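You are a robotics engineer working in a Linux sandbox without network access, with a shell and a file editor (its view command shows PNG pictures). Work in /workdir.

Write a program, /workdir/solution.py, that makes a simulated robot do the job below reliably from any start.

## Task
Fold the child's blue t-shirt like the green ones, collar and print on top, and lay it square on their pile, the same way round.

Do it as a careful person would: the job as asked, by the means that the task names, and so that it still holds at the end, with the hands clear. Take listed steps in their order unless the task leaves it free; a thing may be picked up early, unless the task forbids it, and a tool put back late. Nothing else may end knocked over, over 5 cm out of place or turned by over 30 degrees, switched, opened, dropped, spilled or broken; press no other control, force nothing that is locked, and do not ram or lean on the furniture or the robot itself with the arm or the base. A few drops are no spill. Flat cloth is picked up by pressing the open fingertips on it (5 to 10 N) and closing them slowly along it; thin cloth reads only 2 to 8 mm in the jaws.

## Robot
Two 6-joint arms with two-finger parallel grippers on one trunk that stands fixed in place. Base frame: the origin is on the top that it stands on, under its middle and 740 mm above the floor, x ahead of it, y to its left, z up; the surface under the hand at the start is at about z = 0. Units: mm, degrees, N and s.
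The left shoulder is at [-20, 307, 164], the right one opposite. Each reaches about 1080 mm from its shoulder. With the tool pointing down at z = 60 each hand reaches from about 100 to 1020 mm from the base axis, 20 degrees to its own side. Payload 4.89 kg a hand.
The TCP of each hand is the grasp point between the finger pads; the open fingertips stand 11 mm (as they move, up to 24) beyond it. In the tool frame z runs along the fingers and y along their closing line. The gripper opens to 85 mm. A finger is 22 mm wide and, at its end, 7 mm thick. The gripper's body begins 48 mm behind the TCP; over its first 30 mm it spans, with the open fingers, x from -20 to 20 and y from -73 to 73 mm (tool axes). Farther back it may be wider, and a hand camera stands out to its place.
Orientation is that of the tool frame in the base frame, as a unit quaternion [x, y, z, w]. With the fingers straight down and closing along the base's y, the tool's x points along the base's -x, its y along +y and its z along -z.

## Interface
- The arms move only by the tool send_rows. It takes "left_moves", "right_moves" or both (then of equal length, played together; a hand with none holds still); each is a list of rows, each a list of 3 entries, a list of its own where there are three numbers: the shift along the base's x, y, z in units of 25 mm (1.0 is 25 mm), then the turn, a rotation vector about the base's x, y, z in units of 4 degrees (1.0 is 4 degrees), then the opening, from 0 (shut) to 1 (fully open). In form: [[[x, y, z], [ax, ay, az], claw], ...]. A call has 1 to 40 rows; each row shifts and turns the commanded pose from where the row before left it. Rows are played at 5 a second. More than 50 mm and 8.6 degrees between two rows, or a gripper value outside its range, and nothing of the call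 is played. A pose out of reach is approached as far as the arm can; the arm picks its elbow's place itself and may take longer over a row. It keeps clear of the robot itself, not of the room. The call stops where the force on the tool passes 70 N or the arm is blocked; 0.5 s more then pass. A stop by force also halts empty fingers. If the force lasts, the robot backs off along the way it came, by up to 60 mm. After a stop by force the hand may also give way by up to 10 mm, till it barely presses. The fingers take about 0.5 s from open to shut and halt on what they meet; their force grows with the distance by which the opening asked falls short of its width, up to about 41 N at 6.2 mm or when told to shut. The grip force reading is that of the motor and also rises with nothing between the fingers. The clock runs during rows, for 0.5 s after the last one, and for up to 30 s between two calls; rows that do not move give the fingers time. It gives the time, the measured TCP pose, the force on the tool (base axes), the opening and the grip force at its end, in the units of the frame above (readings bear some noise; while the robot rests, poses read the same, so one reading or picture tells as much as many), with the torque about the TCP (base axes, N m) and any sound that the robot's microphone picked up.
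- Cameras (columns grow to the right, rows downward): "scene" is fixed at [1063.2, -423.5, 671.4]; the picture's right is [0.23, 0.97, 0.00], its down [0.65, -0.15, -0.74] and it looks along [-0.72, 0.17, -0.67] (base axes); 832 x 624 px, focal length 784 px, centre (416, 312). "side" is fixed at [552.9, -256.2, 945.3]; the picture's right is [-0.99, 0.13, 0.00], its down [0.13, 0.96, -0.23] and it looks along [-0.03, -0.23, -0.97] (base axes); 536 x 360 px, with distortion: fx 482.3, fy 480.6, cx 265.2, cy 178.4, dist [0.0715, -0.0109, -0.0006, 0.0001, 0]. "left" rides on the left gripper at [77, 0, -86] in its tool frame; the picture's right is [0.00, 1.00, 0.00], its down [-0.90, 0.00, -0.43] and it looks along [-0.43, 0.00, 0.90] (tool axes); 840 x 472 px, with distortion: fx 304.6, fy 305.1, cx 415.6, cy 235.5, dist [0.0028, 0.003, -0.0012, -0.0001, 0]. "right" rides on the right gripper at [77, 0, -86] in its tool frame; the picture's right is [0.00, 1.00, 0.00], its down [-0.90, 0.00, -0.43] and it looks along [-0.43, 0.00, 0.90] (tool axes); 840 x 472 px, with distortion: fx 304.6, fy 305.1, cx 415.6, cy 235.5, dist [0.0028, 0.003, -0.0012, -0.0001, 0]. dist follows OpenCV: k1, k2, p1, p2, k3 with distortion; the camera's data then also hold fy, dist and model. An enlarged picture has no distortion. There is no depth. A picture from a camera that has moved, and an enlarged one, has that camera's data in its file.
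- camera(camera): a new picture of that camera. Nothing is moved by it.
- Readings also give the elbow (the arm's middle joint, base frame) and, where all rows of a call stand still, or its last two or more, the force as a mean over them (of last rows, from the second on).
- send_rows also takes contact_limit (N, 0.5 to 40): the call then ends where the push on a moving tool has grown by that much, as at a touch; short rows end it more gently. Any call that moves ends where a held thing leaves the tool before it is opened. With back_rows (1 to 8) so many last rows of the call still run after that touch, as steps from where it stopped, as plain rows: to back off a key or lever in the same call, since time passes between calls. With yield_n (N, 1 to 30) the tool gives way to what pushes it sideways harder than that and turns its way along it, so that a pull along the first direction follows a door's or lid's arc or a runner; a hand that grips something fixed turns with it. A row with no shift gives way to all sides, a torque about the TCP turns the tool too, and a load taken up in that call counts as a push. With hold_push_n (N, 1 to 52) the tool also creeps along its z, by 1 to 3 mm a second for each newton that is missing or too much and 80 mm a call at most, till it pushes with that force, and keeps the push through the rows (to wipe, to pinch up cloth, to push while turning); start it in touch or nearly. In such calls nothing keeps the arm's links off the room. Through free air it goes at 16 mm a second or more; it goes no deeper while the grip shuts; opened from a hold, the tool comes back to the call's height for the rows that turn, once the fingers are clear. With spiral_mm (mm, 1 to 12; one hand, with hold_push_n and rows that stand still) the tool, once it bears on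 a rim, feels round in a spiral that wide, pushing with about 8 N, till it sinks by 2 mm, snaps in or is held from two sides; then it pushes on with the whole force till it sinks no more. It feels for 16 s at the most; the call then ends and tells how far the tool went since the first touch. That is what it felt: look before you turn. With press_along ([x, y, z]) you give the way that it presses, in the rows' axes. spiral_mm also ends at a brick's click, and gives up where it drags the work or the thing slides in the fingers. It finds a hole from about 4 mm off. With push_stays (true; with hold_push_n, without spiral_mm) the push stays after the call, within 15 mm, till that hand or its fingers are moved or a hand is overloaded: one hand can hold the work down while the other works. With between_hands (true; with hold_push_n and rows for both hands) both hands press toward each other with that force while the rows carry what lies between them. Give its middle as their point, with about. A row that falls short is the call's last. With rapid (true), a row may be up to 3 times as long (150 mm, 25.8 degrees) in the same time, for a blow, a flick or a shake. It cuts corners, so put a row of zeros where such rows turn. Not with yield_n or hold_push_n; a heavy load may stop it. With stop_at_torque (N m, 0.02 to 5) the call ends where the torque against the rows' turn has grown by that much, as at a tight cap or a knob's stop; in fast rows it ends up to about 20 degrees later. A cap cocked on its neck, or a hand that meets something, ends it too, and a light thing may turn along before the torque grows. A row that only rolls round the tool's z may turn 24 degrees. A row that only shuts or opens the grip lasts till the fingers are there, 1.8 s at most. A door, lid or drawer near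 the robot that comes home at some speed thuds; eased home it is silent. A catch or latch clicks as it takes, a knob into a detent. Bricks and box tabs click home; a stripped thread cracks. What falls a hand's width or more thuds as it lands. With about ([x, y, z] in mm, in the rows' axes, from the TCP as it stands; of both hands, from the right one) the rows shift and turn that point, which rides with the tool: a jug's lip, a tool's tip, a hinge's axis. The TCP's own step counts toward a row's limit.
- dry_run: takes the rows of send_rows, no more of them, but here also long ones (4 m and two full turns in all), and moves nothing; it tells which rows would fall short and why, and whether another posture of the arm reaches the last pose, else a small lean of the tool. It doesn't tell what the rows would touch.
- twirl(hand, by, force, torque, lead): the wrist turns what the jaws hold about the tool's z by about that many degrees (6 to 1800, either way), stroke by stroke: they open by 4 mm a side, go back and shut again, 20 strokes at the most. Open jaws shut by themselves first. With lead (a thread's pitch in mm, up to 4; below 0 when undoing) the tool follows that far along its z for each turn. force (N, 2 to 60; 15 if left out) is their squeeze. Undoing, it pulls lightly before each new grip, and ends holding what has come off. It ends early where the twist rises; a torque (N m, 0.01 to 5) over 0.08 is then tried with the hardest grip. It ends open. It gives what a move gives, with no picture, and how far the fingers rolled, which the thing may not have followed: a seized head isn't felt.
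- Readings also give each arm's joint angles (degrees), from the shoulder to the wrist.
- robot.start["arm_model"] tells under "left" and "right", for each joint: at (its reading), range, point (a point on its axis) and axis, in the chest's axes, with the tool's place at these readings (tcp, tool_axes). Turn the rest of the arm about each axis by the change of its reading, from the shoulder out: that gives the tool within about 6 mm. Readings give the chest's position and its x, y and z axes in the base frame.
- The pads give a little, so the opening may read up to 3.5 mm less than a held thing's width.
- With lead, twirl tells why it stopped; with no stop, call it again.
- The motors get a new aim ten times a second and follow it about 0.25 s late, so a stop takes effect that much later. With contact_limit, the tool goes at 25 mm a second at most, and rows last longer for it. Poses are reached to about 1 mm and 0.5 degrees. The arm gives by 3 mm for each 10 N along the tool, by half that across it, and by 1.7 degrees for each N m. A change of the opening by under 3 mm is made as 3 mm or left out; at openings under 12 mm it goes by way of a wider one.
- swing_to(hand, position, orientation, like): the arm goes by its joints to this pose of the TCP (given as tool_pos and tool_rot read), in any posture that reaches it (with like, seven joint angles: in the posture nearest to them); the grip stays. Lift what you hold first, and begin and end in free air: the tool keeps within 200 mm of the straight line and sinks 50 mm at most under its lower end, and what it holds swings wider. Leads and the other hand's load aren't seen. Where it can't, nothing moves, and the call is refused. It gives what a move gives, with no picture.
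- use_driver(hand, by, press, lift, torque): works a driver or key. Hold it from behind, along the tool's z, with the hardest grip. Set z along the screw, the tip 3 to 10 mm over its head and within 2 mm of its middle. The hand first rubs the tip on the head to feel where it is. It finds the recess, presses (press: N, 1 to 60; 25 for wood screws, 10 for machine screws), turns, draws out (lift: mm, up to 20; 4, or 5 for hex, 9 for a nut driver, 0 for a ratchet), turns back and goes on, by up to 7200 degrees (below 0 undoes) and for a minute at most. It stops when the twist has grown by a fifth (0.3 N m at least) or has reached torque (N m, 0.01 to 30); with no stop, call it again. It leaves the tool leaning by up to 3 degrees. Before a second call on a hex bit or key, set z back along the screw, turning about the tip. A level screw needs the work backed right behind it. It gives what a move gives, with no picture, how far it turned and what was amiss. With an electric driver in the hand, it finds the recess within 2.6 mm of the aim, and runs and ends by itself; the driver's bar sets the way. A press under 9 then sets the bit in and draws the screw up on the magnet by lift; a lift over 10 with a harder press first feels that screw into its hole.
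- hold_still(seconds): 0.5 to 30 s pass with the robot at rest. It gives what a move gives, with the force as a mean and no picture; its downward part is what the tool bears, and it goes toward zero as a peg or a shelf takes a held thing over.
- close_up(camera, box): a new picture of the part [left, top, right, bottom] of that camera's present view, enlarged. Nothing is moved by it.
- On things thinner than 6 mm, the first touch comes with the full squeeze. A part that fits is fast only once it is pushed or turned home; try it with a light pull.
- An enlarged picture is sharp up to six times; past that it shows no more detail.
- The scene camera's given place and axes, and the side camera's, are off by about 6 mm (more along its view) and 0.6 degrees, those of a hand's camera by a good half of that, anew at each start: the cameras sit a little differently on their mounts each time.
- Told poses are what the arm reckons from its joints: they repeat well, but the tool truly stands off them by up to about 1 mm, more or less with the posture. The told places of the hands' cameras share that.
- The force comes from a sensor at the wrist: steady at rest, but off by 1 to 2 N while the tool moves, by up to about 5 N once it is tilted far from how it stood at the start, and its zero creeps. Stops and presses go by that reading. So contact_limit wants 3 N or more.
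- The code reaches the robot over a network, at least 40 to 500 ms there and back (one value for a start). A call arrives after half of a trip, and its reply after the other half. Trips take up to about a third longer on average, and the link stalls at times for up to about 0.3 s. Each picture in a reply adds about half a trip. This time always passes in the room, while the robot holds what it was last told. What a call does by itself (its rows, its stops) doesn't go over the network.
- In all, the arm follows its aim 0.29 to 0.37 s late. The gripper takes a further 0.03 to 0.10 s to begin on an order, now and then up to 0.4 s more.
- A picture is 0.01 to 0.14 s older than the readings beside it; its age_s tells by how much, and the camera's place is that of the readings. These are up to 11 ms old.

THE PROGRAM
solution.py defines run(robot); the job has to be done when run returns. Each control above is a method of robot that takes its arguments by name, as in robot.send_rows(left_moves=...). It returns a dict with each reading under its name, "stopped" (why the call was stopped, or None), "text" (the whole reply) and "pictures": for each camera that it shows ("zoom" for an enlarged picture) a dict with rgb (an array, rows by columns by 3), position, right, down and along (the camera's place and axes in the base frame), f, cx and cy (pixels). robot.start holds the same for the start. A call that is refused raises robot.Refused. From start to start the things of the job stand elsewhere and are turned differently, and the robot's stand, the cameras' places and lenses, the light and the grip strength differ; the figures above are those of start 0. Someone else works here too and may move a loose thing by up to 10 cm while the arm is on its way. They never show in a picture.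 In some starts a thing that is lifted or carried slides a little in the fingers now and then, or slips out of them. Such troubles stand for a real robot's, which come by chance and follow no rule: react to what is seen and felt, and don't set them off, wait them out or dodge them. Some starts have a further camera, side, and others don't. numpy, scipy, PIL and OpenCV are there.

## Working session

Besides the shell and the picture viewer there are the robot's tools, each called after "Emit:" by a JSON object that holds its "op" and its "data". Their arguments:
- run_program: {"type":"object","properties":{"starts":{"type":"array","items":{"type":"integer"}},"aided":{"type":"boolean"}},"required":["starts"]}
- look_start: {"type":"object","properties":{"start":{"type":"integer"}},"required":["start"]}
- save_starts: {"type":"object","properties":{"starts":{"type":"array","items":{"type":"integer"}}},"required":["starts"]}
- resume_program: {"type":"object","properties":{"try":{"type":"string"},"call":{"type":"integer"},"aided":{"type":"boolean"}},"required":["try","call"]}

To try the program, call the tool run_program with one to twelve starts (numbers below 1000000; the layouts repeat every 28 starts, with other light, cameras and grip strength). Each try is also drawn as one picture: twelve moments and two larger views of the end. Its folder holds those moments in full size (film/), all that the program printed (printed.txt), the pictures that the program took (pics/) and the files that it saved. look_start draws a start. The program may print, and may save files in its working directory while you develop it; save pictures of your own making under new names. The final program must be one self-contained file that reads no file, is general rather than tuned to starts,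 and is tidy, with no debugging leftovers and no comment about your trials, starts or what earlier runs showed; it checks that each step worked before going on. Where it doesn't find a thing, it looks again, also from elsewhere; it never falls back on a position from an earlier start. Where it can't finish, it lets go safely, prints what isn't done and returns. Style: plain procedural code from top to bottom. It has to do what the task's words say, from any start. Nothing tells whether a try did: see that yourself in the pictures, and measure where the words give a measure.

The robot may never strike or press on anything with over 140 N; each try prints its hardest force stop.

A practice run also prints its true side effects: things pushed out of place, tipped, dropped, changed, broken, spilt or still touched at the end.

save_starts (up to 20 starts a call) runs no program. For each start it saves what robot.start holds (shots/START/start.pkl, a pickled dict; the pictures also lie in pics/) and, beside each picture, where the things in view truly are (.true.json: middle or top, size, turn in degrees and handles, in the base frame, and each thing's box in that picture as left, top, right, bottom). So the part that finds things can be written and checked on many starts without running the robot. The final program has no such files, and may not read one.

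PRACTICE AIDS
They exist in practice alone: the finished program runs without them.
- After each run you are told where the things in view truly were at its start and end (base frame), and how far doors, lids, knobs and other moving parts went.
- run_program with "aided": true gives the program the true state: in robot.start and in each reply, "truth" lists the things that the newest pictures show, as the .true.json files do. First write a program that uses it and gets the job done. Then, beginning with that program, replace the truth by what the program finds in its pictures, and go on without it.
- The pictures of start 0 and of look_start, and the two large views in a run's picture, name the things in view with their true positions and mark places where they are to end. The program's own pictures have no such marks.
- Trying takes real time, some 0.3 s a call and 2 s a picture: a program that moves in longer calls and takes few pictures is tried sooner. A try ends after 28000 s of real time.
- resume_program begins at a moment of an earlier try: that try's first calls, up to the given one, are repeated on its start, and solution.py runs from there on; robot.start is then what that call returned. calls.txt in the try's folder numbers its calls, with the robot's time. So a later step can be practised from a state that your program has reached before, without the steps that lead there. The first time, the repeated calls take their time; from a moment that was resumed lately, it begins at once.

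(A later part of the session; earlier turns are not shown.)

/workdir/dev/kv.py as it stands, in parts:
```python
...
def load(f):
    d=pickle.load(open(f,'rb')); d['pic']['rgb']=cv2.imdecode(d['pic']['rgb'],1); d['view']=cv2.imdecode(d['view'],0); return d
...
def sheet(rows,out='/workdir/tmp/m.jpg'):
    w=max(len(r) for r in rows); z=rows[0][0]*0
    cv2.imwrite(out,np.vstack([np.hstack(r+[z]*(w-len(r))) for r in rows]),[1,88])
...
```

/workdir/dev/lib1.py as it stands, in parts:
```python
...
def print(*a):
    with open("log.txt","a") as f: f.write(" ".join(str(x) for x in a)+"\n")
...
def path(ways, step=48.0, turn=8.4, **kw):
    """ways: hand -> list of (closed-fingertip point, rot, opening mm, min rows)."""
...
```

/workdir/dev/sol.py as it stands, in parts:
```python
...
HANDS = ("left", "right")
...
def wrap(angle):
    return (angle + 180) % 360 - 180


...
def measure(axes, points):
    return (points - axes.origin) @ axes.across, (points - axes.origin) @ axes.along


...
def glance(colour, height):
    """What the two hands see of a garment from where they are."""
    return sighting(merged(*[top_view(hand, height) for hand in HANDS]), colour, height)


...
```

View /workdir/tmp/m.jpg

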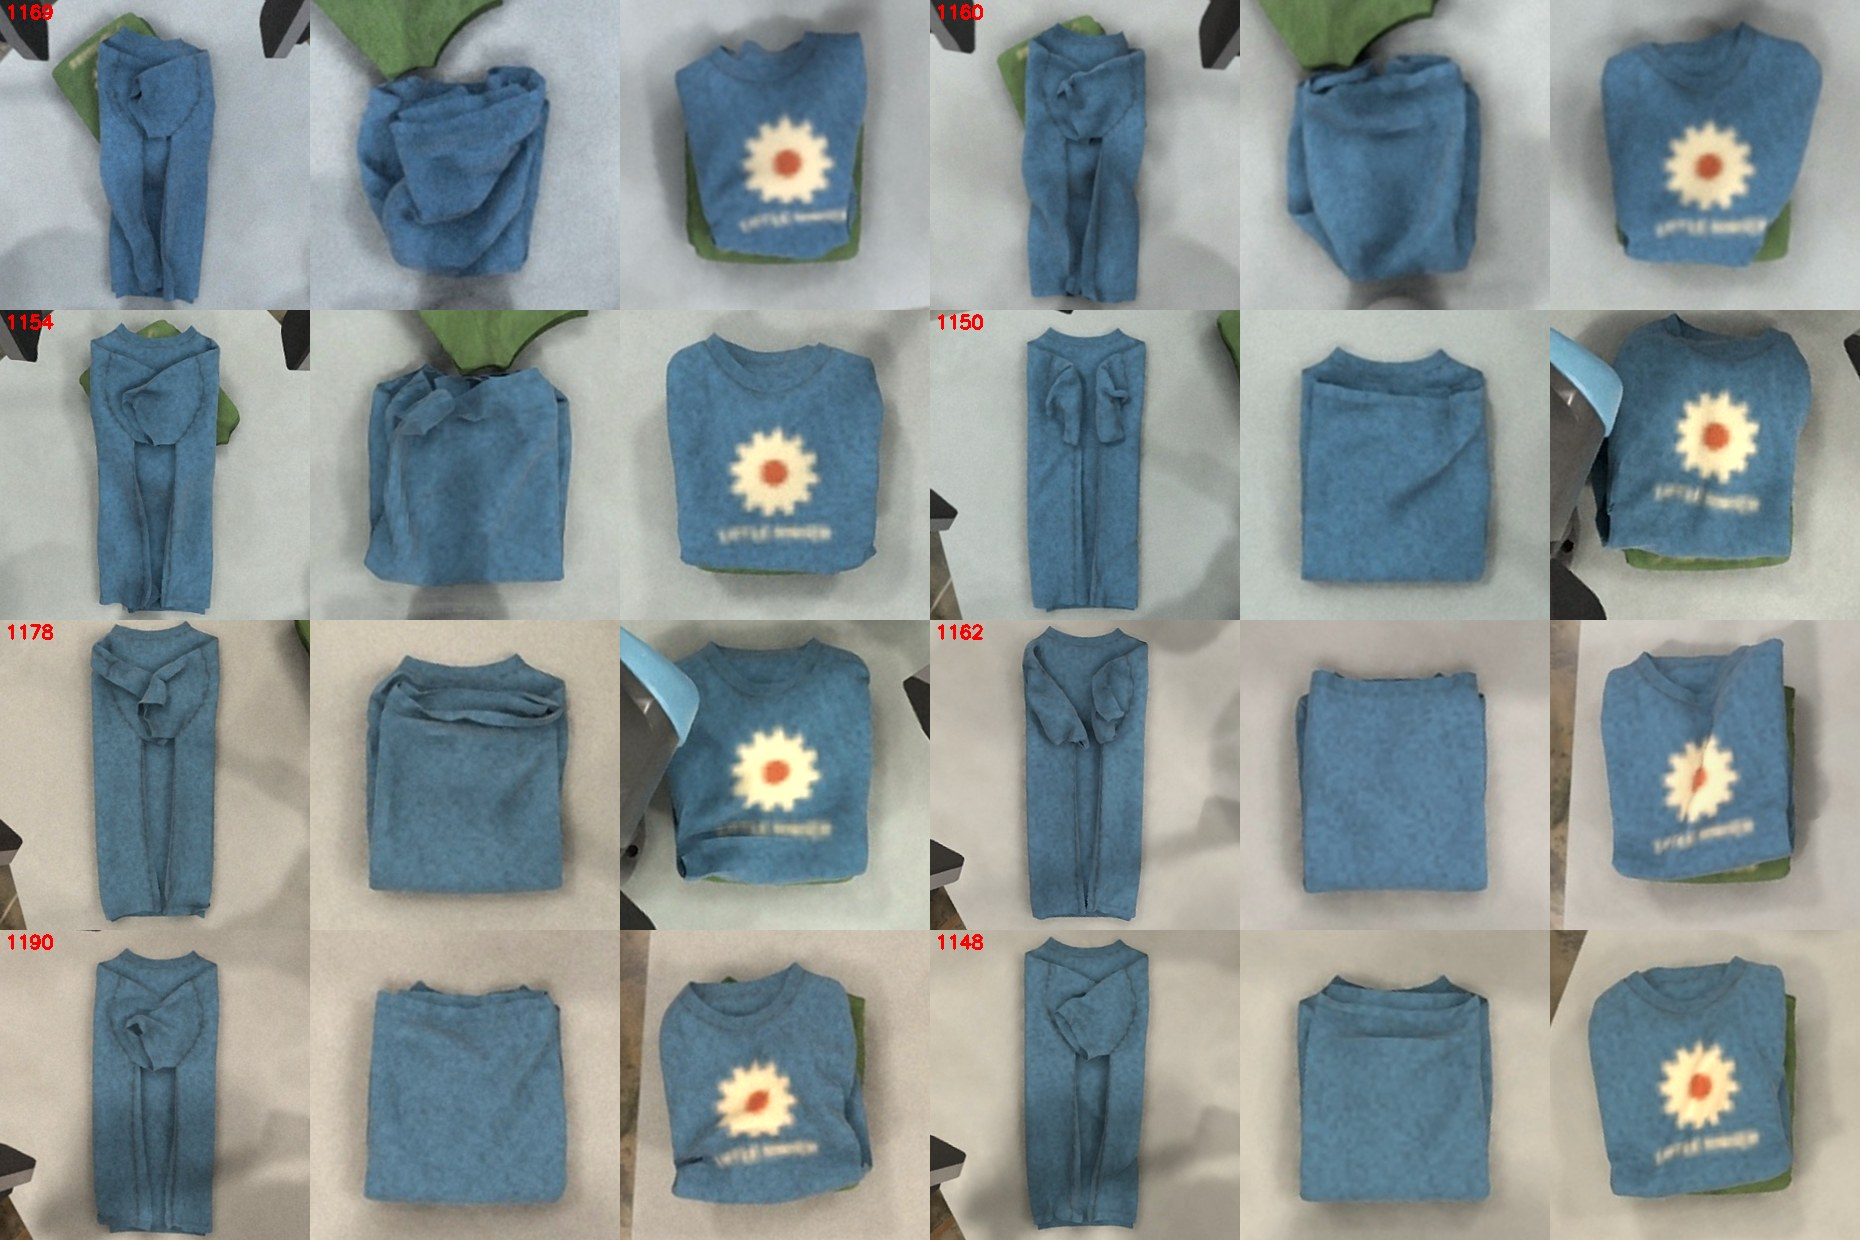

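```bash
cd /workdir; grep -v "^   T" runs/033_start1178/log.txt | sed -n '/^rest/,$p' | cut -c1-220 | grep -v "^  #" | head -50; echo; sed -n '/^strip/,/^rest/p' runs/033_start1169/log.txt | cut -c1-250
```

```text
rest 2
  pic 26 still_there left
still left 0.0 23924
  pic 27 still_there right
still right 0.0 24224
dry every row is in reach
  pic 28 glance left
  pic 29 glance right
pile now ((130 -207) 146 198 239)
  pic 30 look_on_pile right
  pic 31 look_on_pile right
  pic 32 look_on_pile right
pulls (13 29 17 3.8) 13
plan 11 (right (31 -220 54 -34 6.6 -4.5 28) (13 -246 58 -34 36 4.3 0.0))
  pic 33 still_there right
still right 108 16276
dry every row is in reach
  pic 34 look_on_pile right
  pic 35 look_on_pile right
  pic 36 look_on_pile right
pulls (11 32 21 24) 11
plan 11 (right (33 -219 54 -34 6.6 -4.5 28) (14 -247 58 -34 36 4.3 0.0))
  pic 37 still_there right
still right 220 16412
dry every row is in reach
  pic 38 look_on_pile right
  pic 39 look_on_pile right
  pic 40 look_on_pile right
pulls (14 30 28 48) 14
plan 17 (right (80 -144 54 146 0.0 0.0 28) (108 -103 58 146 -22 -33 0.0))
  pic 41 still_there right
still right 0.0 23880
dry every row is in reach
  pic 42 look_on_pile right
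  pic 43 look_on_pile right
  pic 44 look_on_pile right
pulls (11 29 19 0.0) 11
plan 11 (right (31 -221 54 -34 6.6 -4.5 28) (14 -247 58 -34 36 4.3 0.0))
  pic 45 still_there right
still right 252 16216
dry every row is in reach
  pic 46 look_on_pile right
  pic 47 look_on_pile right
  pic 48 look_on_pile right
pulls (14 31 25 17) 14
plan 11 (left (30 -218 54 -34 0.0 0.0 28) (11 -245 58 -34 22 25 0.0))
  pic 49 still_there left
still left 256 15808
dry every row is in reach
  pic 50 look_on_pile right

strip (94 -11) 0.3 415
plan 3.1 (left (109 34 5.0 -90 0.1 -12 32) (255 36 62 -90 -26 -0.2 0.0)) (right (101 -58 5.0 90 -0.1 16 32) (264 -56 62 87 -35 23 0.0))
  #75 t=165.8 real 17 (l (107 40 100) w31.9 F (-0.4 -0.5 1.2) off1) (r (101 -65 100) w31.9 F (0.0 0.0 0.9) off1) 
   T ((95 -41 29) (105 -12 16) (403 -33 54) (418 15 58) (493 -12 42)) 0.46 78
  pic 20 still_there left
still left 0.0 23344
   T ((95 -41 29) (105 -12 16) (403 -33 54) (418 15 58) (493 -12 42)) 0.46 78
  pic 21 still_there right
still right 0.0 24252
dry every row is in reach
  #79 t=169.3 real 7 (l (108 40 30) w31.9 F (-0.4 0.0 1.4) off2) (r (101 -65 30) w31.9 F (0.1 0.1 1.2) off0) 
  #80 t=170.8 real 21 (l (108 39 28) w31.9 F (-1.0 0.0 6.2) off2) (r (100 -65 29) w31.9 F (-0.2 0.2 6.1) off0) 
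  #81 t=177.6 real 133 (l (108 40 29) w3.9 F (-1.1 -0.9 6.9) off0) (r (101 -65 30) w4.8 F (-0.2 -0.3 5.5) off0) 
  #82 t=180.9 real 69 (l (115 35 274) w3.9 F (-0.4 -0.4 -1.2) off0) (r (111 -68 273) w2.5 F (0.3 0.1 0.1) off0) 
   T ((111 -14 267) (109 -18 249) (312 -32 53) (333 13 59) (405 -26 43)) 0.35 273
  pic 22 glance left
   T ((111 -14 267) (109 -18 249) (312 -32 53) (333 13 59) (405 -26 43)) 0.35 273
  pic 23 glance right
drawn (4.6 94)
  #85 t=183.9 real 39 (l (115 35 299) w3.9 F (-0.7 -0.5 -0.5) off1) (r (112 -68 298) w2.5 F (0.2 -0.2 0.1) off1) 
   T ((112 -14 292) (109 -19 274) (280 -29 49) (305 13 57) (372 -31 46)) 0.31 297
  pic 24 glance left
   T ((112 -14 292) (109 -19 274) (280 -29 49) (305 13 57) (372 -31 46)) 0.31 297
  pic 25 glance right
drawn (4.4 56)
  #88 t=186.8 real 34 (l (114 35 324) w3.9 F (-0.4 -0.3 -0.5) off1) (r (111 -68 322) w2.5 F (0.3 0.2 -0.4) off1) 
   T ((125 -18 318) (109 -19 299) (181 -23 17) (209 16 15) (268 -19 2.0)) 0.20 321
  pic 26 glance left
   T ((126 -18 318) (109 -19 299) (181 -23 17) (209 16 15) (268 -19 2.0)) 0.20 321
  pic 27 glance right
drawn (26 -58)
  #91 t=191.9 real 81 (l (207 11 84) w3.6 F (-0.5 -0.2 1.8) off1) (r (219 -91 80) w2.0 F (2.2 0.4 1.9) off1) 
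  #92 t=193.8 real 32 (l (219 11 170) w23.5 F (0.3 -0.7 0.7) off0) (r (236 -102 163) w24.1 F (1.9 0.2 0.7) off1) 
  #93 t=198.1 real 12 (l (401 468 324) w85.1 F (-0.5 -0.4 0.5) off1) (r (308 -12 402) w85.1 F (0.9 0.3 1.4) off0) 
   T ((278 -62 22) (258 -21 5.0) (176 -22 13) (206 22 11) (267 -19 2.0)) 0.23 73
  pic 28 fold_in_half right
strip (92 -1.1) -5.8 198
packet (86 -6.0) -7.6 142 198 -1.2 188 30500
plan 5.1 (left (107 37 10 -98 -1.1 -8.5 40) (442 109 59 -49 -27 -30 0.0)) (right (95 -52 10 82 2.3 17 40) (497 38 59 118 -46 -28 0.0))
  #95 t=212.1 real 18 (l (106 40 103) w40.0 F (-0.4 0.3 1.0) off1) (r (94 -59 105) w39.5 F (0.4 -0.4 0.6) off1) 
dry every row is in reach
rest 0
```

```bash
cd /workdir; cat dev/kv.py dev/gl.py; ls runs/033_start1169 runs/033_start1169/film; sed -n '/^strip/,/^rest/p' runs/033_start1160/log.txt | cut -c1-250
```

```text
"""kv.py RUN [starts...] [-a] [-r k1,k2]: contact sheet of ortho views kept by the program"""
import sys; sys.path.insert(0,'/workdir/dev')
from t_see import *
def load(f):
    d=pickle.load(open(f,'rb')); d['pic']['rgb']=cv2.imdecode(d['pic']['rgb'],1); d['view']=cv2.imdecode(d['view'],0); return d
def ortho(p,c,half,z,n=380):
    xs=c[0]+np.linspace(half,-half,n); ys=c[1]+np.linspace(half,-half,n)
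    G=np.stack(np.meshgrid(xs,ys,indexing='ij'),-1)
    q=np.nan_to_num(project(p,np.dstack([G,np.full((n,n),z)]))[0],nan=-9).astype(np.float32)
    im=cv2.remap(p['rgb'][...,::-1].copy(),q[...,0],q[...,1],1)
    return im,lambda P:(int(round((c[1]+half-P[1])/(2*half)*(n-1))),int(round((c[0]+half-P[0])/(2*half)*(n-1))))
def tile(f,n=380):
    d=load(f); now.table=d['table']; now.pile=d['pile']
    m=garment(d['view'],GREEN if f.endswith('look_at_pile.pkl') else BLUE)
    P=GRID[m] if m.any() else d['pic']['position'][None,:2]
    c=(P.min(0)+P.max(0))/2; half=max(190,np.ptp(P,axis=0).max()/2+45)
    im,to=ortho(d['pic'],c,half,d['height'],n)
    for cn in cv2.findContours(m.astype(np.uint8),0,1)[0]:
        for q in cn[::4,0]: cv2.circle(im,to(GRID[q[1],q[0]]),0,(0,0,255),-1)
    if d['pile'] is not None: b=d['pile']; cv2.polylines(im,[np.array([to(place(b,a*b.width/2,e*b.length/2)) for a,e in((1,1),(1,-1),(-1,-1),(-1,1))])],True,(255,0,255),1)
    cv2.putText(im,f.split('start')[-1].replace('/k_',' ')[:-4][:26]+' %d,%d'%tuple(c),(3,13),0,.42,(0,0,0),3);cv2.putText(im,f.split('start')[-1].replace('/k_',' ')[:-4][:26]+' %d,%d'%tuple(c),(3,13),0,.42,(0,255,255),1)
    return im
def sheet(rows,out='/workdir/tmp/m.jpg'):
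    w=max(len(r) for r in rows); z=rows[0][0]*0
    cv2.imwrite(out,np.vstack([np.hstack(r+[z]*(w-len(r))) for r in rows]),[1,88])
if __name__=='__main__':
    a=sys.argv[1:]; run=a[0]; starts=[x for x in a[1:] if x[0]!='-']
    dirs=[f'/workdir/runs/{run}_start{s}' for s in starts] or sorted(glob.glob(f'/workdir/runs/{run}_start*'))
    n=int(next((x[2:] for x in a if x[:2]=='-n'),270)); W=1900//n; rows=[]
    for d in dirs:
        fs=sorted(glob.glob(d+'/k_*.pkl'))
        fs=[f for f in fs if 'survey' not in f and ('-a' in a or not any(t in f for t in('still_there','look_at_pile','felt_pivot')))]
        for x in a:
            if x[:2]=='-l': fs=fs[-int(x[2:]):]
        t=[tile(f,n) for f in fs]
        rows+=[t[i:i+W] for i in range(0,len(t),W)]
    sheet(rows)
import sys; sys.path.insert(0,'/workdir/dev')
from kv import *
run=sys.argv[1]; t=[]
for s in sys.argv[2:]:
    for f in sorted(glob.glob(f'/workdir/runs/{run}_start{s}/k_*glance.pkl'))[-2:]:
        im=cv2.resize(load(f)['pic']['rgb'][...,::-1],(472,265)); cv2.putText(im,s+' '+f.split('k_')[1][:3],(5,18),0,.6,(0,0,255),2); t.append(im)
sheet([t[i:i+4] for i in range(0,len(t),4)])
runs/033_start1169:
calls.txt
film
film.png
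k_000_survey.pkl
k_001_survey.pkl
k_002_survey.pkl
k_003_survey.pkl
k_004_look_at_pile.pkl
k_005_spread_shirt.pkl
k_006_still_there.pkl
k_007_still_there.pkl
k_008_spread_shirt.pkl
k_009_spread_shirt.pkl
k_010_still_there.pkl
k_011_still_there.pkl
k_012_spread_shirt.pkl
k_013_spread_shirt.pkl
k_014_still_there.pkl
k_015_still_there.pkl
k_016_fold_side.pkl
k_017_still_there.pkl
k_018_still_there.pkl
k_019_fold_side.pkl
k_020_still_there.pkl
k_021_still_there.pkl
k_022_glance.pkl
k_023_glance.pkl
k_024_glance.pkl
k_025_glance.pkl
k_026_glance.pkl
k_027_glance.pkl
k_028_fold_in_half.pkl
k_029_still_there.pkl
k_030_still_there.pkl
k_031_glance.pkl
k_032_glance.pkl
k_033_look_on_pile.pkl
log.txt
pics
printed.txt
solution.py

runs/033_start1169/film:
00_0s.png
01_23s.png
02_35s.png
03_53s.png
04_72s.png
05_90s.png
06_101s.png
07_122s.png
08_147s.png
09_187s.png
10_212s.png
11_249s.png
strip (103 -3.2) 3.8 423
plan 15 (left (115 59 5.0 -86 0.0 0.0 32) (275 66 62 -86 -35 -2.3 0.0)) (right (113 -59 5.0 94 0.0 0.0 32) (292 -51 62 94 -35 -2.3 0.0))
  #73 t=175.2 real 10 (l (113 61 98) w32.3 F (-0.3 -0.7 0.4) off2) (r (113 -60 98) w31.9 F (0.3 0.6 0.7) off1) 
   T ((107 -26 32) (113 15 26) (408 -21 52) (426 48 67) (501 11 43)) 0.48 77
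  pic 21 still_there left
still left 0.0 22840
   T ((107 -26 32) (113 15 26) (408 -21 52) (426 48 67) (501 11 43)) 0.48 77
  pic 22 still_there right
still right 0.0 23048
dry every row is in reach
  #77 t=178.9 real 11 (l (114 60 28) w32.3 F (-0.4 0.0 1.2) off2) (r (113 -59 28) w31.9 F (-0.1 0.3 1.9) off0) 
  #78 t=180.6 real 29 (l (114 60 27) w32.7 F (-1.0 0.3 5.0) off1) (r (113 -59 27) w31.9 F (-0.2 0.1 4.8) off0) 
  #79 t=182.4 real 33 (l (114 61 27) w33.1 F (-0.4 -0.1 8.3) off0) (r (113 -60 26) w32.3 F (0.2 0.8 8.3) off0) 
  #80 t=189.4 real 140 (l (114 60 28) w6.1 F (0.8 -1.2 8.7) off0) (r (114 -59 28) w6.8 F (1.5 0.9 8.4) off0) 
  #81 t=192.8 real 59 (l (125 60 274) w4.6 F (0.0 0.0 -0.4) off0) (r (123 -59 274) w3.4 F (-0.1 0.3 -0.3) off1) 
   T ((144 -39 267) (133 8.0 272) (321 -30 51) (339 39 67) (416 -2.0 43)) 0.38 273
  pic 23 glance left
   T ((144 -39 267) (133 8.0 272) (321 -30 51) (339 39 67) (416 -2.0 43)) 0.38 273
  pic 24 glance right
drawn (14 104)
  #84 t=196.1 real 30 (l (124 60 299) w4.6 F (0.5 0.1 -0.9) off1) (r (123 -59 299) w3.4 F (0.1 -0.4 -0.7) off1) 
   T ((144 -37 292) (133 9.0 295) (292 -30 49) (313 38 67) (387 -5.0 43)) 0.34 298
  pic 25 glance left
   T ((144 -37 292) (133 9.0 295) (292 -30 49) (313 38 67) (387 -5.0 43)) 0.34 297
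  pic 26 glance right
drawn (12 69)
  #87 t=199.3 real 30 (l (125 60 324) w4.6 F (-0.2 -0.1 -0.6) off1) (r (123 -59 324) w3.4 F (-0.3 0.1 -0.7) off1) 
   T ((144 -33 319) (134 11 320) (182 -34 15) (208 39 17) (273 -10 4.0)) 0.21 322
  pic 27 glance left
   T ((144 -34 319) (134 11 320) (182 -35 14) (208 40 17) (273 -10 4.0)) 0.21 322
  pic 28 glance right
drawn (8.1 -60)
  #90 t=204.7 real 65 (l (229 55 82) w4.2 F (-0.9 1.3 -0.1) off0) (r (246 -63 82) w3.4 F (-0.6 0.2 0.6) off0) 
  #91 t=206.7 real 29 (l (246 56 166) w23.9 F (-0.4 1.3 -0.8) off1) (r (264 -62 167) w23.6 F (-0.3 -0.3 -0.2) off0) 
  #92 t=211.0 real 8 (l (313 12 402) w85.1 F (-0.8 1.0 -0.7) off0) (r (401 -468 324) w85.1 F (0.2 0.7 0.2) off1) 
   T ((292 -38 2.0) (287 12 20) (178 -35 9.0) (203 40 16) (272 -9.0 1.0)) 0.25 49
  pic 29 fold_in_half left
strip (83 -13) 3.5 221
packet (85 0.0) -5.2 160 214 0.0 190 34676
plan 10 (left (105 52 10 -95 -0.3 -3.1 40) (461 128 60 -61 -42 -29 0.0)) (right (95 -55 10 85 1.1 12 40) (513 34 60 119 -44 -23 0.0))
  #94 t=219.8 real 15 (l (105 54 102) w39.9 F (-0.4 -0.4 0.0) off0) (r (94 -60 104) w39.5 F (-0.2 0.7 0.5) off0) 
dry every row is in reach
rest 0
```

```bash
cd /workdir; for d in runs/031_* runs/032_* runs/033_*; do if grep -q "^drawn" $d/log.txt; then s=${d##*start}; echo "$s L$((s%28)) $(grep -E '^(strip|drawn|packet)' $d/log.txt | tr '\n' ' ' | cut -c1-260)"; fi; done; export OMP_NUM_THREADS=1 OPENBLAS_NUM_THREADS=1; python dev/gl.py 033 1169 1160 1154; cat > dev/gl2.py <<'E'
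import sys; sys.path.insert(0,'/workdir/dev')
from kv import *
run=sys.argv[1]; t=[]
for s in sys.argv[2:]:
    fs=sorted(glob.glob(f'/workdir/runs/{run}_start{s}/k_*glance.pkl'))[:-2]
    for f in fs[-4:]:
        im=cv2.resize(load(f)['pic']['rgb'][...,::-1],(472,265)); cv2.putText(im,s+' '+f.split('k_')[1][:3],(5,18),0,.6,(0,0,255),2); t.append(im)
sheet([t[i:i+4] for i in range(0,len(t),4)])
E
python dev/gl2.py 033 1169 1160 1154
```

```text
1097 L5 strip (87 42) 0.5 437 drawn (10 -10) strip (138 32) 2.4 221 packet (135 32) 0.9 184 214 0.0 188 36200 
1101 L9 strip (90 -3.8) 2.0 438 drawn (-4.7 -5.6) strip (146 6.8) 0.6 231 packet (143 5.5) 2.7 179 219 2.7 192 37876 
1107 L15 strip (98 -45) 4.1 432 drawn (6.3 145) drawn (0.9 107) drawn (1.5 77) drawn (3.5 41) strip (168 -36) 0.9 214 packet (164 -36) 1.6 199 207 1.7 203 39056 
1110 L18 strip (96 0.3) 2.6 417 drawn (-0.8 8.1) strip (135 -23) 10 217 packet (131 -16) 7.6 182 224 6.4 197 39304 
1112 L20 strip (91 7.2) 2.3 435 drawn (1.5 5.3) strip (152 3.0) 7.3 212 packet (149 -0.3) 8.8 165 214 10 176 34676 
1135 L15 strip (206 -231) 63 437 drawn (-24 63) drawn (-28 36) strip (243 -128) 68 211 packet (240 -133) 69 177 206 68 186 34096 
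1143 L23 strip (82 -41) 1.1 434 drawn (-0.2 5.2) strip (147 -46) 4.9 220 packet (143 -44) 4.8 170 214 3.1 179 35136 
1145 L25 strip (86 -50) 2.9 436 drawn (12 -13) strip (133 -52) 4.5 215 packet (129 -50) 5.1 168 207 3.4 185 35116 
1154 L6 strip (96 -22) 1.9 443 drawn (-3.1 95) drawn (-2.7 62) drawn (-9.4 -67) strip (87 -12) 0.5 217 packet (81 -9.0) 0.8 186 212 0.0 196 38040 
1160 L12 strip (103 -3.2) 3.8 423 drawn (14 104) drawn (12 69) drawn (8.1 -60) strip (83 -13) 3.5 221 packet (85 0.0) -5.2 160 214 0.0 190 34676 
1169 L21 strip (94 -11) 0.3 415 drawn (4.6 94) drawn (4.4 56) drawn (26 -58) strip (92 -1.1) -5.8 198 packet (86 -6.0) -7.6 142 198 -1.2 188 30500 
```

View /workdir/tmp/m.jpg

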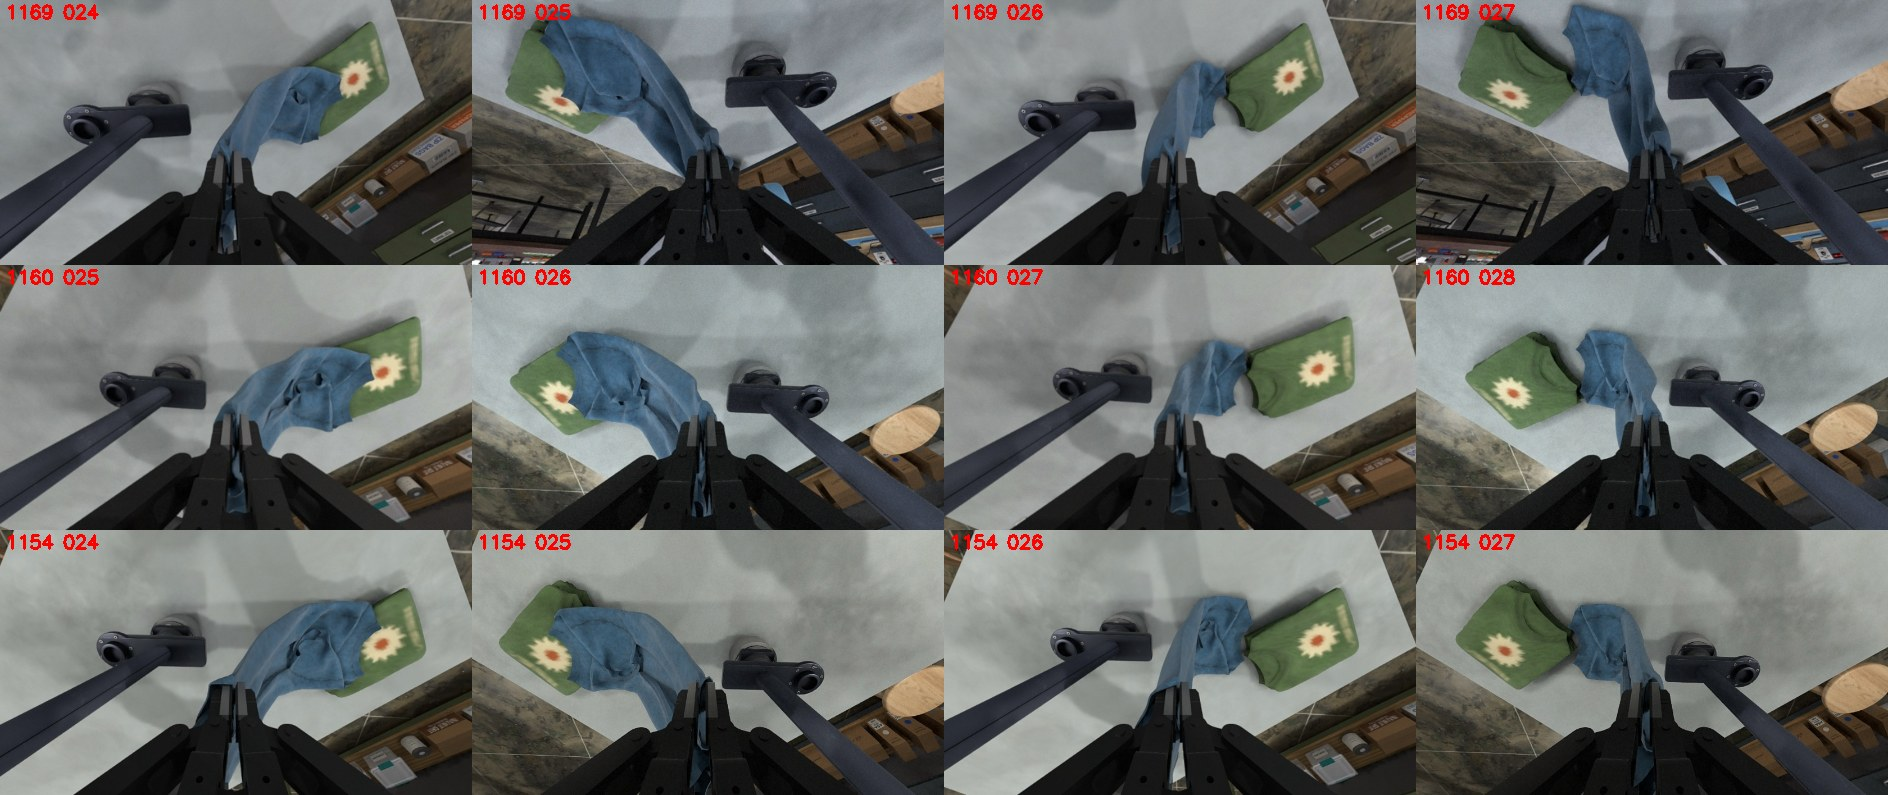

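View /workdir/runs/033_start1169/film.png

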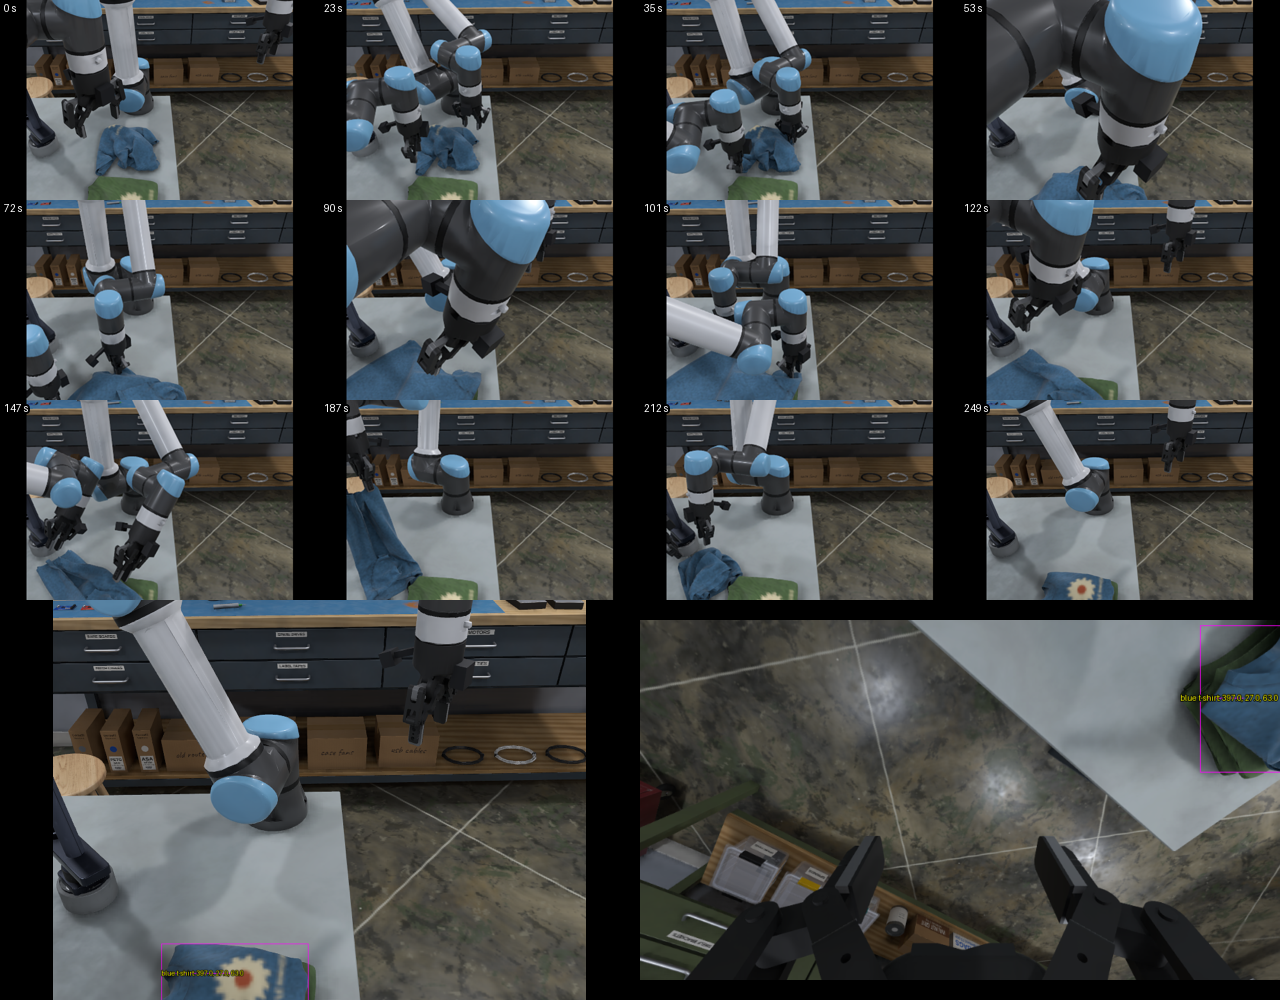

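```bash
cd /workdir; cat > dev/hang.py <<'E'
import sys; sys.path.insert(0,'/workdir/dev')
from kv import *
import re
run=sys.argv[1]
for s in sys.argv[2:]:
    d=f'/workdir/runs/{run}_start{s}'; L=open(d+'/log.txt').read().split('\n')
    i0=max(i for i,l in enumerate(L) if l.startswith('rest'))
    fs=sorted(glob.glob(d+'/k_*glance.pkl')); k=load(fs[-1]); P=k['pile']
    print(s,'L',int(s)%28,L[i0],[l for l in L if l.startswith('packet')][-1])
    for h in HANDS:
        p=k['pose'][h]; print('   ',h,np.round(measure(P,p[:2])),round(p[2]),'yaw',round(wrap(p[3]-P.angle)),'lean',np.round([p[4:6]@P.across,p[4:6]@P.along]))
    seen=False
    for l in L[i0:]:
        if l.startswith('pile now'): seen=True
        if l.startswith('   T'):
            v=np.array([float(x) for x in re.findall(r'-?\d+\.?\d*',l)][:15]).reshape(5,3); last='    T '+' '.join('(%d %d %d)'%(*measure(P,q[:2]),q[2]) for q in v)
        if l.startswith('pile now') or l.startswith('pulls'): print(last, l[:40])
        if seen and l.startswith('  #'):
            o=[]
            for m in re.finditer(r'\((l|r) \((\S+) (\S+) (\S+)\) w(\S+)',l):
                q=np.array([float(m.group(j)) for j in (2,3,4)]); o.append('%s(%d %d %d) w%s'%(m.group(1),*measure(P,q[:2]),q[2],m.group(5)))
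            print('      ',*o)
        if l.startswith('pulls'): break
E
export OMP_NUM_THREADS=1 OPENBLAS_NUM_THREADS=1; python dev/hang.py 033 1148 1176 1162 1190 1218 1155 1183 1150 1178; python dev/gl.py 033 1148 1176 1162 1190 1218 1155 1150 1178
```

```text
1148 L 0 rest 2 packet (330 30) -72 180 215 -72 188 37632
    left [ 64. 132.] 285 yaw 86 lean [-27. -12.]
    right [-64. 129.] 285 yaw -96 lean [ 0. 13.]
    T (-44 123 103) (27 133 108) (-36 140 148) (38 142 168) (10 164 85) pile now ((405 -597) 156 185 225)
       l(78 -30 98) w6.0 r(-60 -77 102) w6.8
       l(98 -14 173) w24.0
       r(-62 -105 76) w6.8
       r(-59 -127 157) w23.6
       l(980 434 323) w85.2 r(29 -66 402) w82.8
    T (-58 79 48) (24 79 51) (-52 49 66) (30 35 67) (-14 115 43) pulls (6.6 0.0 11 14) 6.6
1176 L 0 rest 2 packet (333 14) -73 180 208 -72 188 36552
    left [ 64. 128.] 278 yaw 87 lean [-28.  -9.]
    right [-64. 125.] 278 yaw -95 lean [ 3. 14.]
    T (-69 115 94) (27 124 94) (-46 132 176) (38 129 182) (-6 143 92) pile now ((402 -597) 153 190 232)
       l(79 -30 97) w6.4 r(-60 -73 102) w7.0
       l(100 -15 175) w24.3
       r(-60 -101 78) w7.0
       r(-57 -121 159) w24.3
       l(970 443 324) w85.1 r(28 -66 402) w85.1
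    T (-89 88 49) (23 97 51) (-56 20 57) (32 18 50) (-22 101 43) pulls (6.0 0.0 7.7 12) 5.0
1162 L 14 rest 5 packet (338 27) -73 175 215 -72 184 36600
    left [ 62. 132.] 285 yaw 101 lean [-26. -28.]
    right [-62. 129.] 285 yaw -103 lean [ 1. -5.]
    T (-58 111 96) (36 110 98) (51 126 221) (-36 104 189) (14 154 79) pile now ((431 -639) 45 226 149)
       l(72 47 169) w4.8 r(-61 2 180) w6.1
       l(87 71 240) w24.1
       r(-62 -97 81) w5.4
       r(-63 -109 169) w23.5
       l(826 758 324) w83.0 r(48 -54 401) w85.3
    T (-63 87 45) (29 95 51) (41 1 60) (-34 11 49) (-11 120 36) pulls (15 0.0 15 12) 14
1190 L 14 rest 5 packet (329 25) -73 190 213 -75 195 38032
    left [ 69. 132.] 283 yaw 101 lean [-23. -30.]
    right [-69. 128.] 283 yaw -98 lean [-1. -2.]
    T (-62 114 107) (37 115 116) (-36 132 184) (38 121 194) (-8 140 91) pile now ((423 -633) 135 148 234)
       l(78 46 165) w6.8 r(-68 2 178) w7.2
       l(93 70 238) w23.6
       r(-68 -97 82) w7.2
       r(-69 -110 169) w24.4
       l(833 758 324) w85.2 r(47 -54 402) w85.2
    T (-68 73 47) (36 65 46) (-45 13 62) (28 6 60) (-29 106 43) pulls (0.6 0.0 1.5 19) 0.6
1218 L 14 rest 5 packet (333 28) -75 178 214 -74 183 36172
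    left [ 63. 132.] 284 yaw 100 lean [-22. -31.]
    right [-63. 128.] 284 yaw -101 lean [ 0. -3.]
    T (-60 118 95) (31 122 114) (-44 139 163) (27 120 166) (3 149 87) pile now None
       l(72 47 166) w6.8 r(-61 2 179) w6.5
       l(86 71 238) w23.6
       r(-62 -97 82) w6.5
       r(-61 -110 169) w24.3
       l(810 778 323) w85.1 r(50 -52 402) w85.1
    T (-77 75 62) (28 69 52) (-54 31 60) (17 34 58) (-17 112 43) pulls (7.6 0.0 7.9 9.0) 7.6
1155 L 7 rest 0 packet (332 31) -73 180 211 -72 186 36504
    left [ 64. 130.] 281 yaw 95 lean [-24. -13.]
    right [-64. 126.] 281 yaw -96 lean [ 0. 12.]
    T (-56 118 102) (32 123 110) (-43 143 169) (27 128 165) (-7 143 93) pile now ((427 -578) 156 188 234)
       l(77 -53 73) w6.8 r(-60 -103 76) w7.6
       l(98 -35 143) w23.6 r(-59 -125 157) w24.3
       l(967 411 323) w82.8 r(25 -68 403) w85.1
    T (-60 80 49) (37 62 53) (-43 32 67) (19 21 60) (-5 96 43) pulls (3.5 4.9 4.0 15) -4.9
1183 L 7 rest 0 packet (337 34) -75 175 214 -75 182 36480
    left [ 62. 132.] 284 yaw 96 lean [-23. -13.]
    right [-62. 128.] 284 yaw -98 lean [ 1. 14.]
    T (-44 123 103) (19 128 117) (-38 145 170) (25 137 180) (-1 147 85) pile now ((428 -578) 156 190 237)
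       l(75 -55 73) w6.7 r(-58 -104 77) w6.7
       l(97 -38 145) w23.7 r(-58 -128 158) w24.1
       l(969 391 324) w82.9 r(25 -68 403) w82.9
    T (-50 83 46) (23 65 52) (-46 25 69) (23 13 65) (-2 108 43) pulls (5.0 0.0 2.7 0.0) 0.8
1150 L 2 rest 4 packet (289 102) -58 176 225 -58 185 38124
    left [ 62. 135.] 295 yaw 90 lean [-0. 12.]
    right [-62. 135.] 295 yaw -90 lean [-0. 12.]
    T (-69 120 121) (32 121 123) (74 130 180) (-59 122 157) (18 148 75) pile now ((120 -207) 143 186 217)
       l(62 -27 158) w7.3 r(-56 -3 162) w5.3
       l(61 -45 242) w24.4
       r(-56 -42 124) w4.8
       r(-48 -39 212) w23.5
       l(716 172 324) w85.1 r(43 -59 401) w85.1
       l(716 172 324) w85.1 r(137 -188 402) w85.1
       l(716 172 324) w85.1 r(-34 46 402) w85.1
    T (-86 79 49) (33 73 46) (67 37 60) (-64 57 43) (27 127 5) pulls (23 11 28 0.0) 23
1178 L 2 rest 2 packet (290 112) -59 184 230 -59 195 40844
    left [ 66. 137.] 300 yaw 90 lean [-0. 12.]
    right [-66. 137.] 300 yaw -90 lean [ 0. 12.]
    T (-44 125 121) (22 126 118) (-25 140 183) (-1 115 186) (4 155 83) pile now ((130 -207) 146 198 239)
       l(72 -82 104) w3.2 r(-54 -62 110) w6.0
       l(83 -105 181) w24.5
       r(-55 -77 95) w5.6
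       r(-39 -82 180) w23.6
       l(722 154 324) w85.2 r(40 -60 402) w82.8
       l(722 153 324) w85.2 r(131 -192 401) w82.8
       l(722 153 324) w85.2 r(-32 47 401) w82.8
    T (-57 69 46) (24 66 45) (-27 41 58) (-7 15 47) (-4 128 21) pulls (13 29 17 3.8) 13
```

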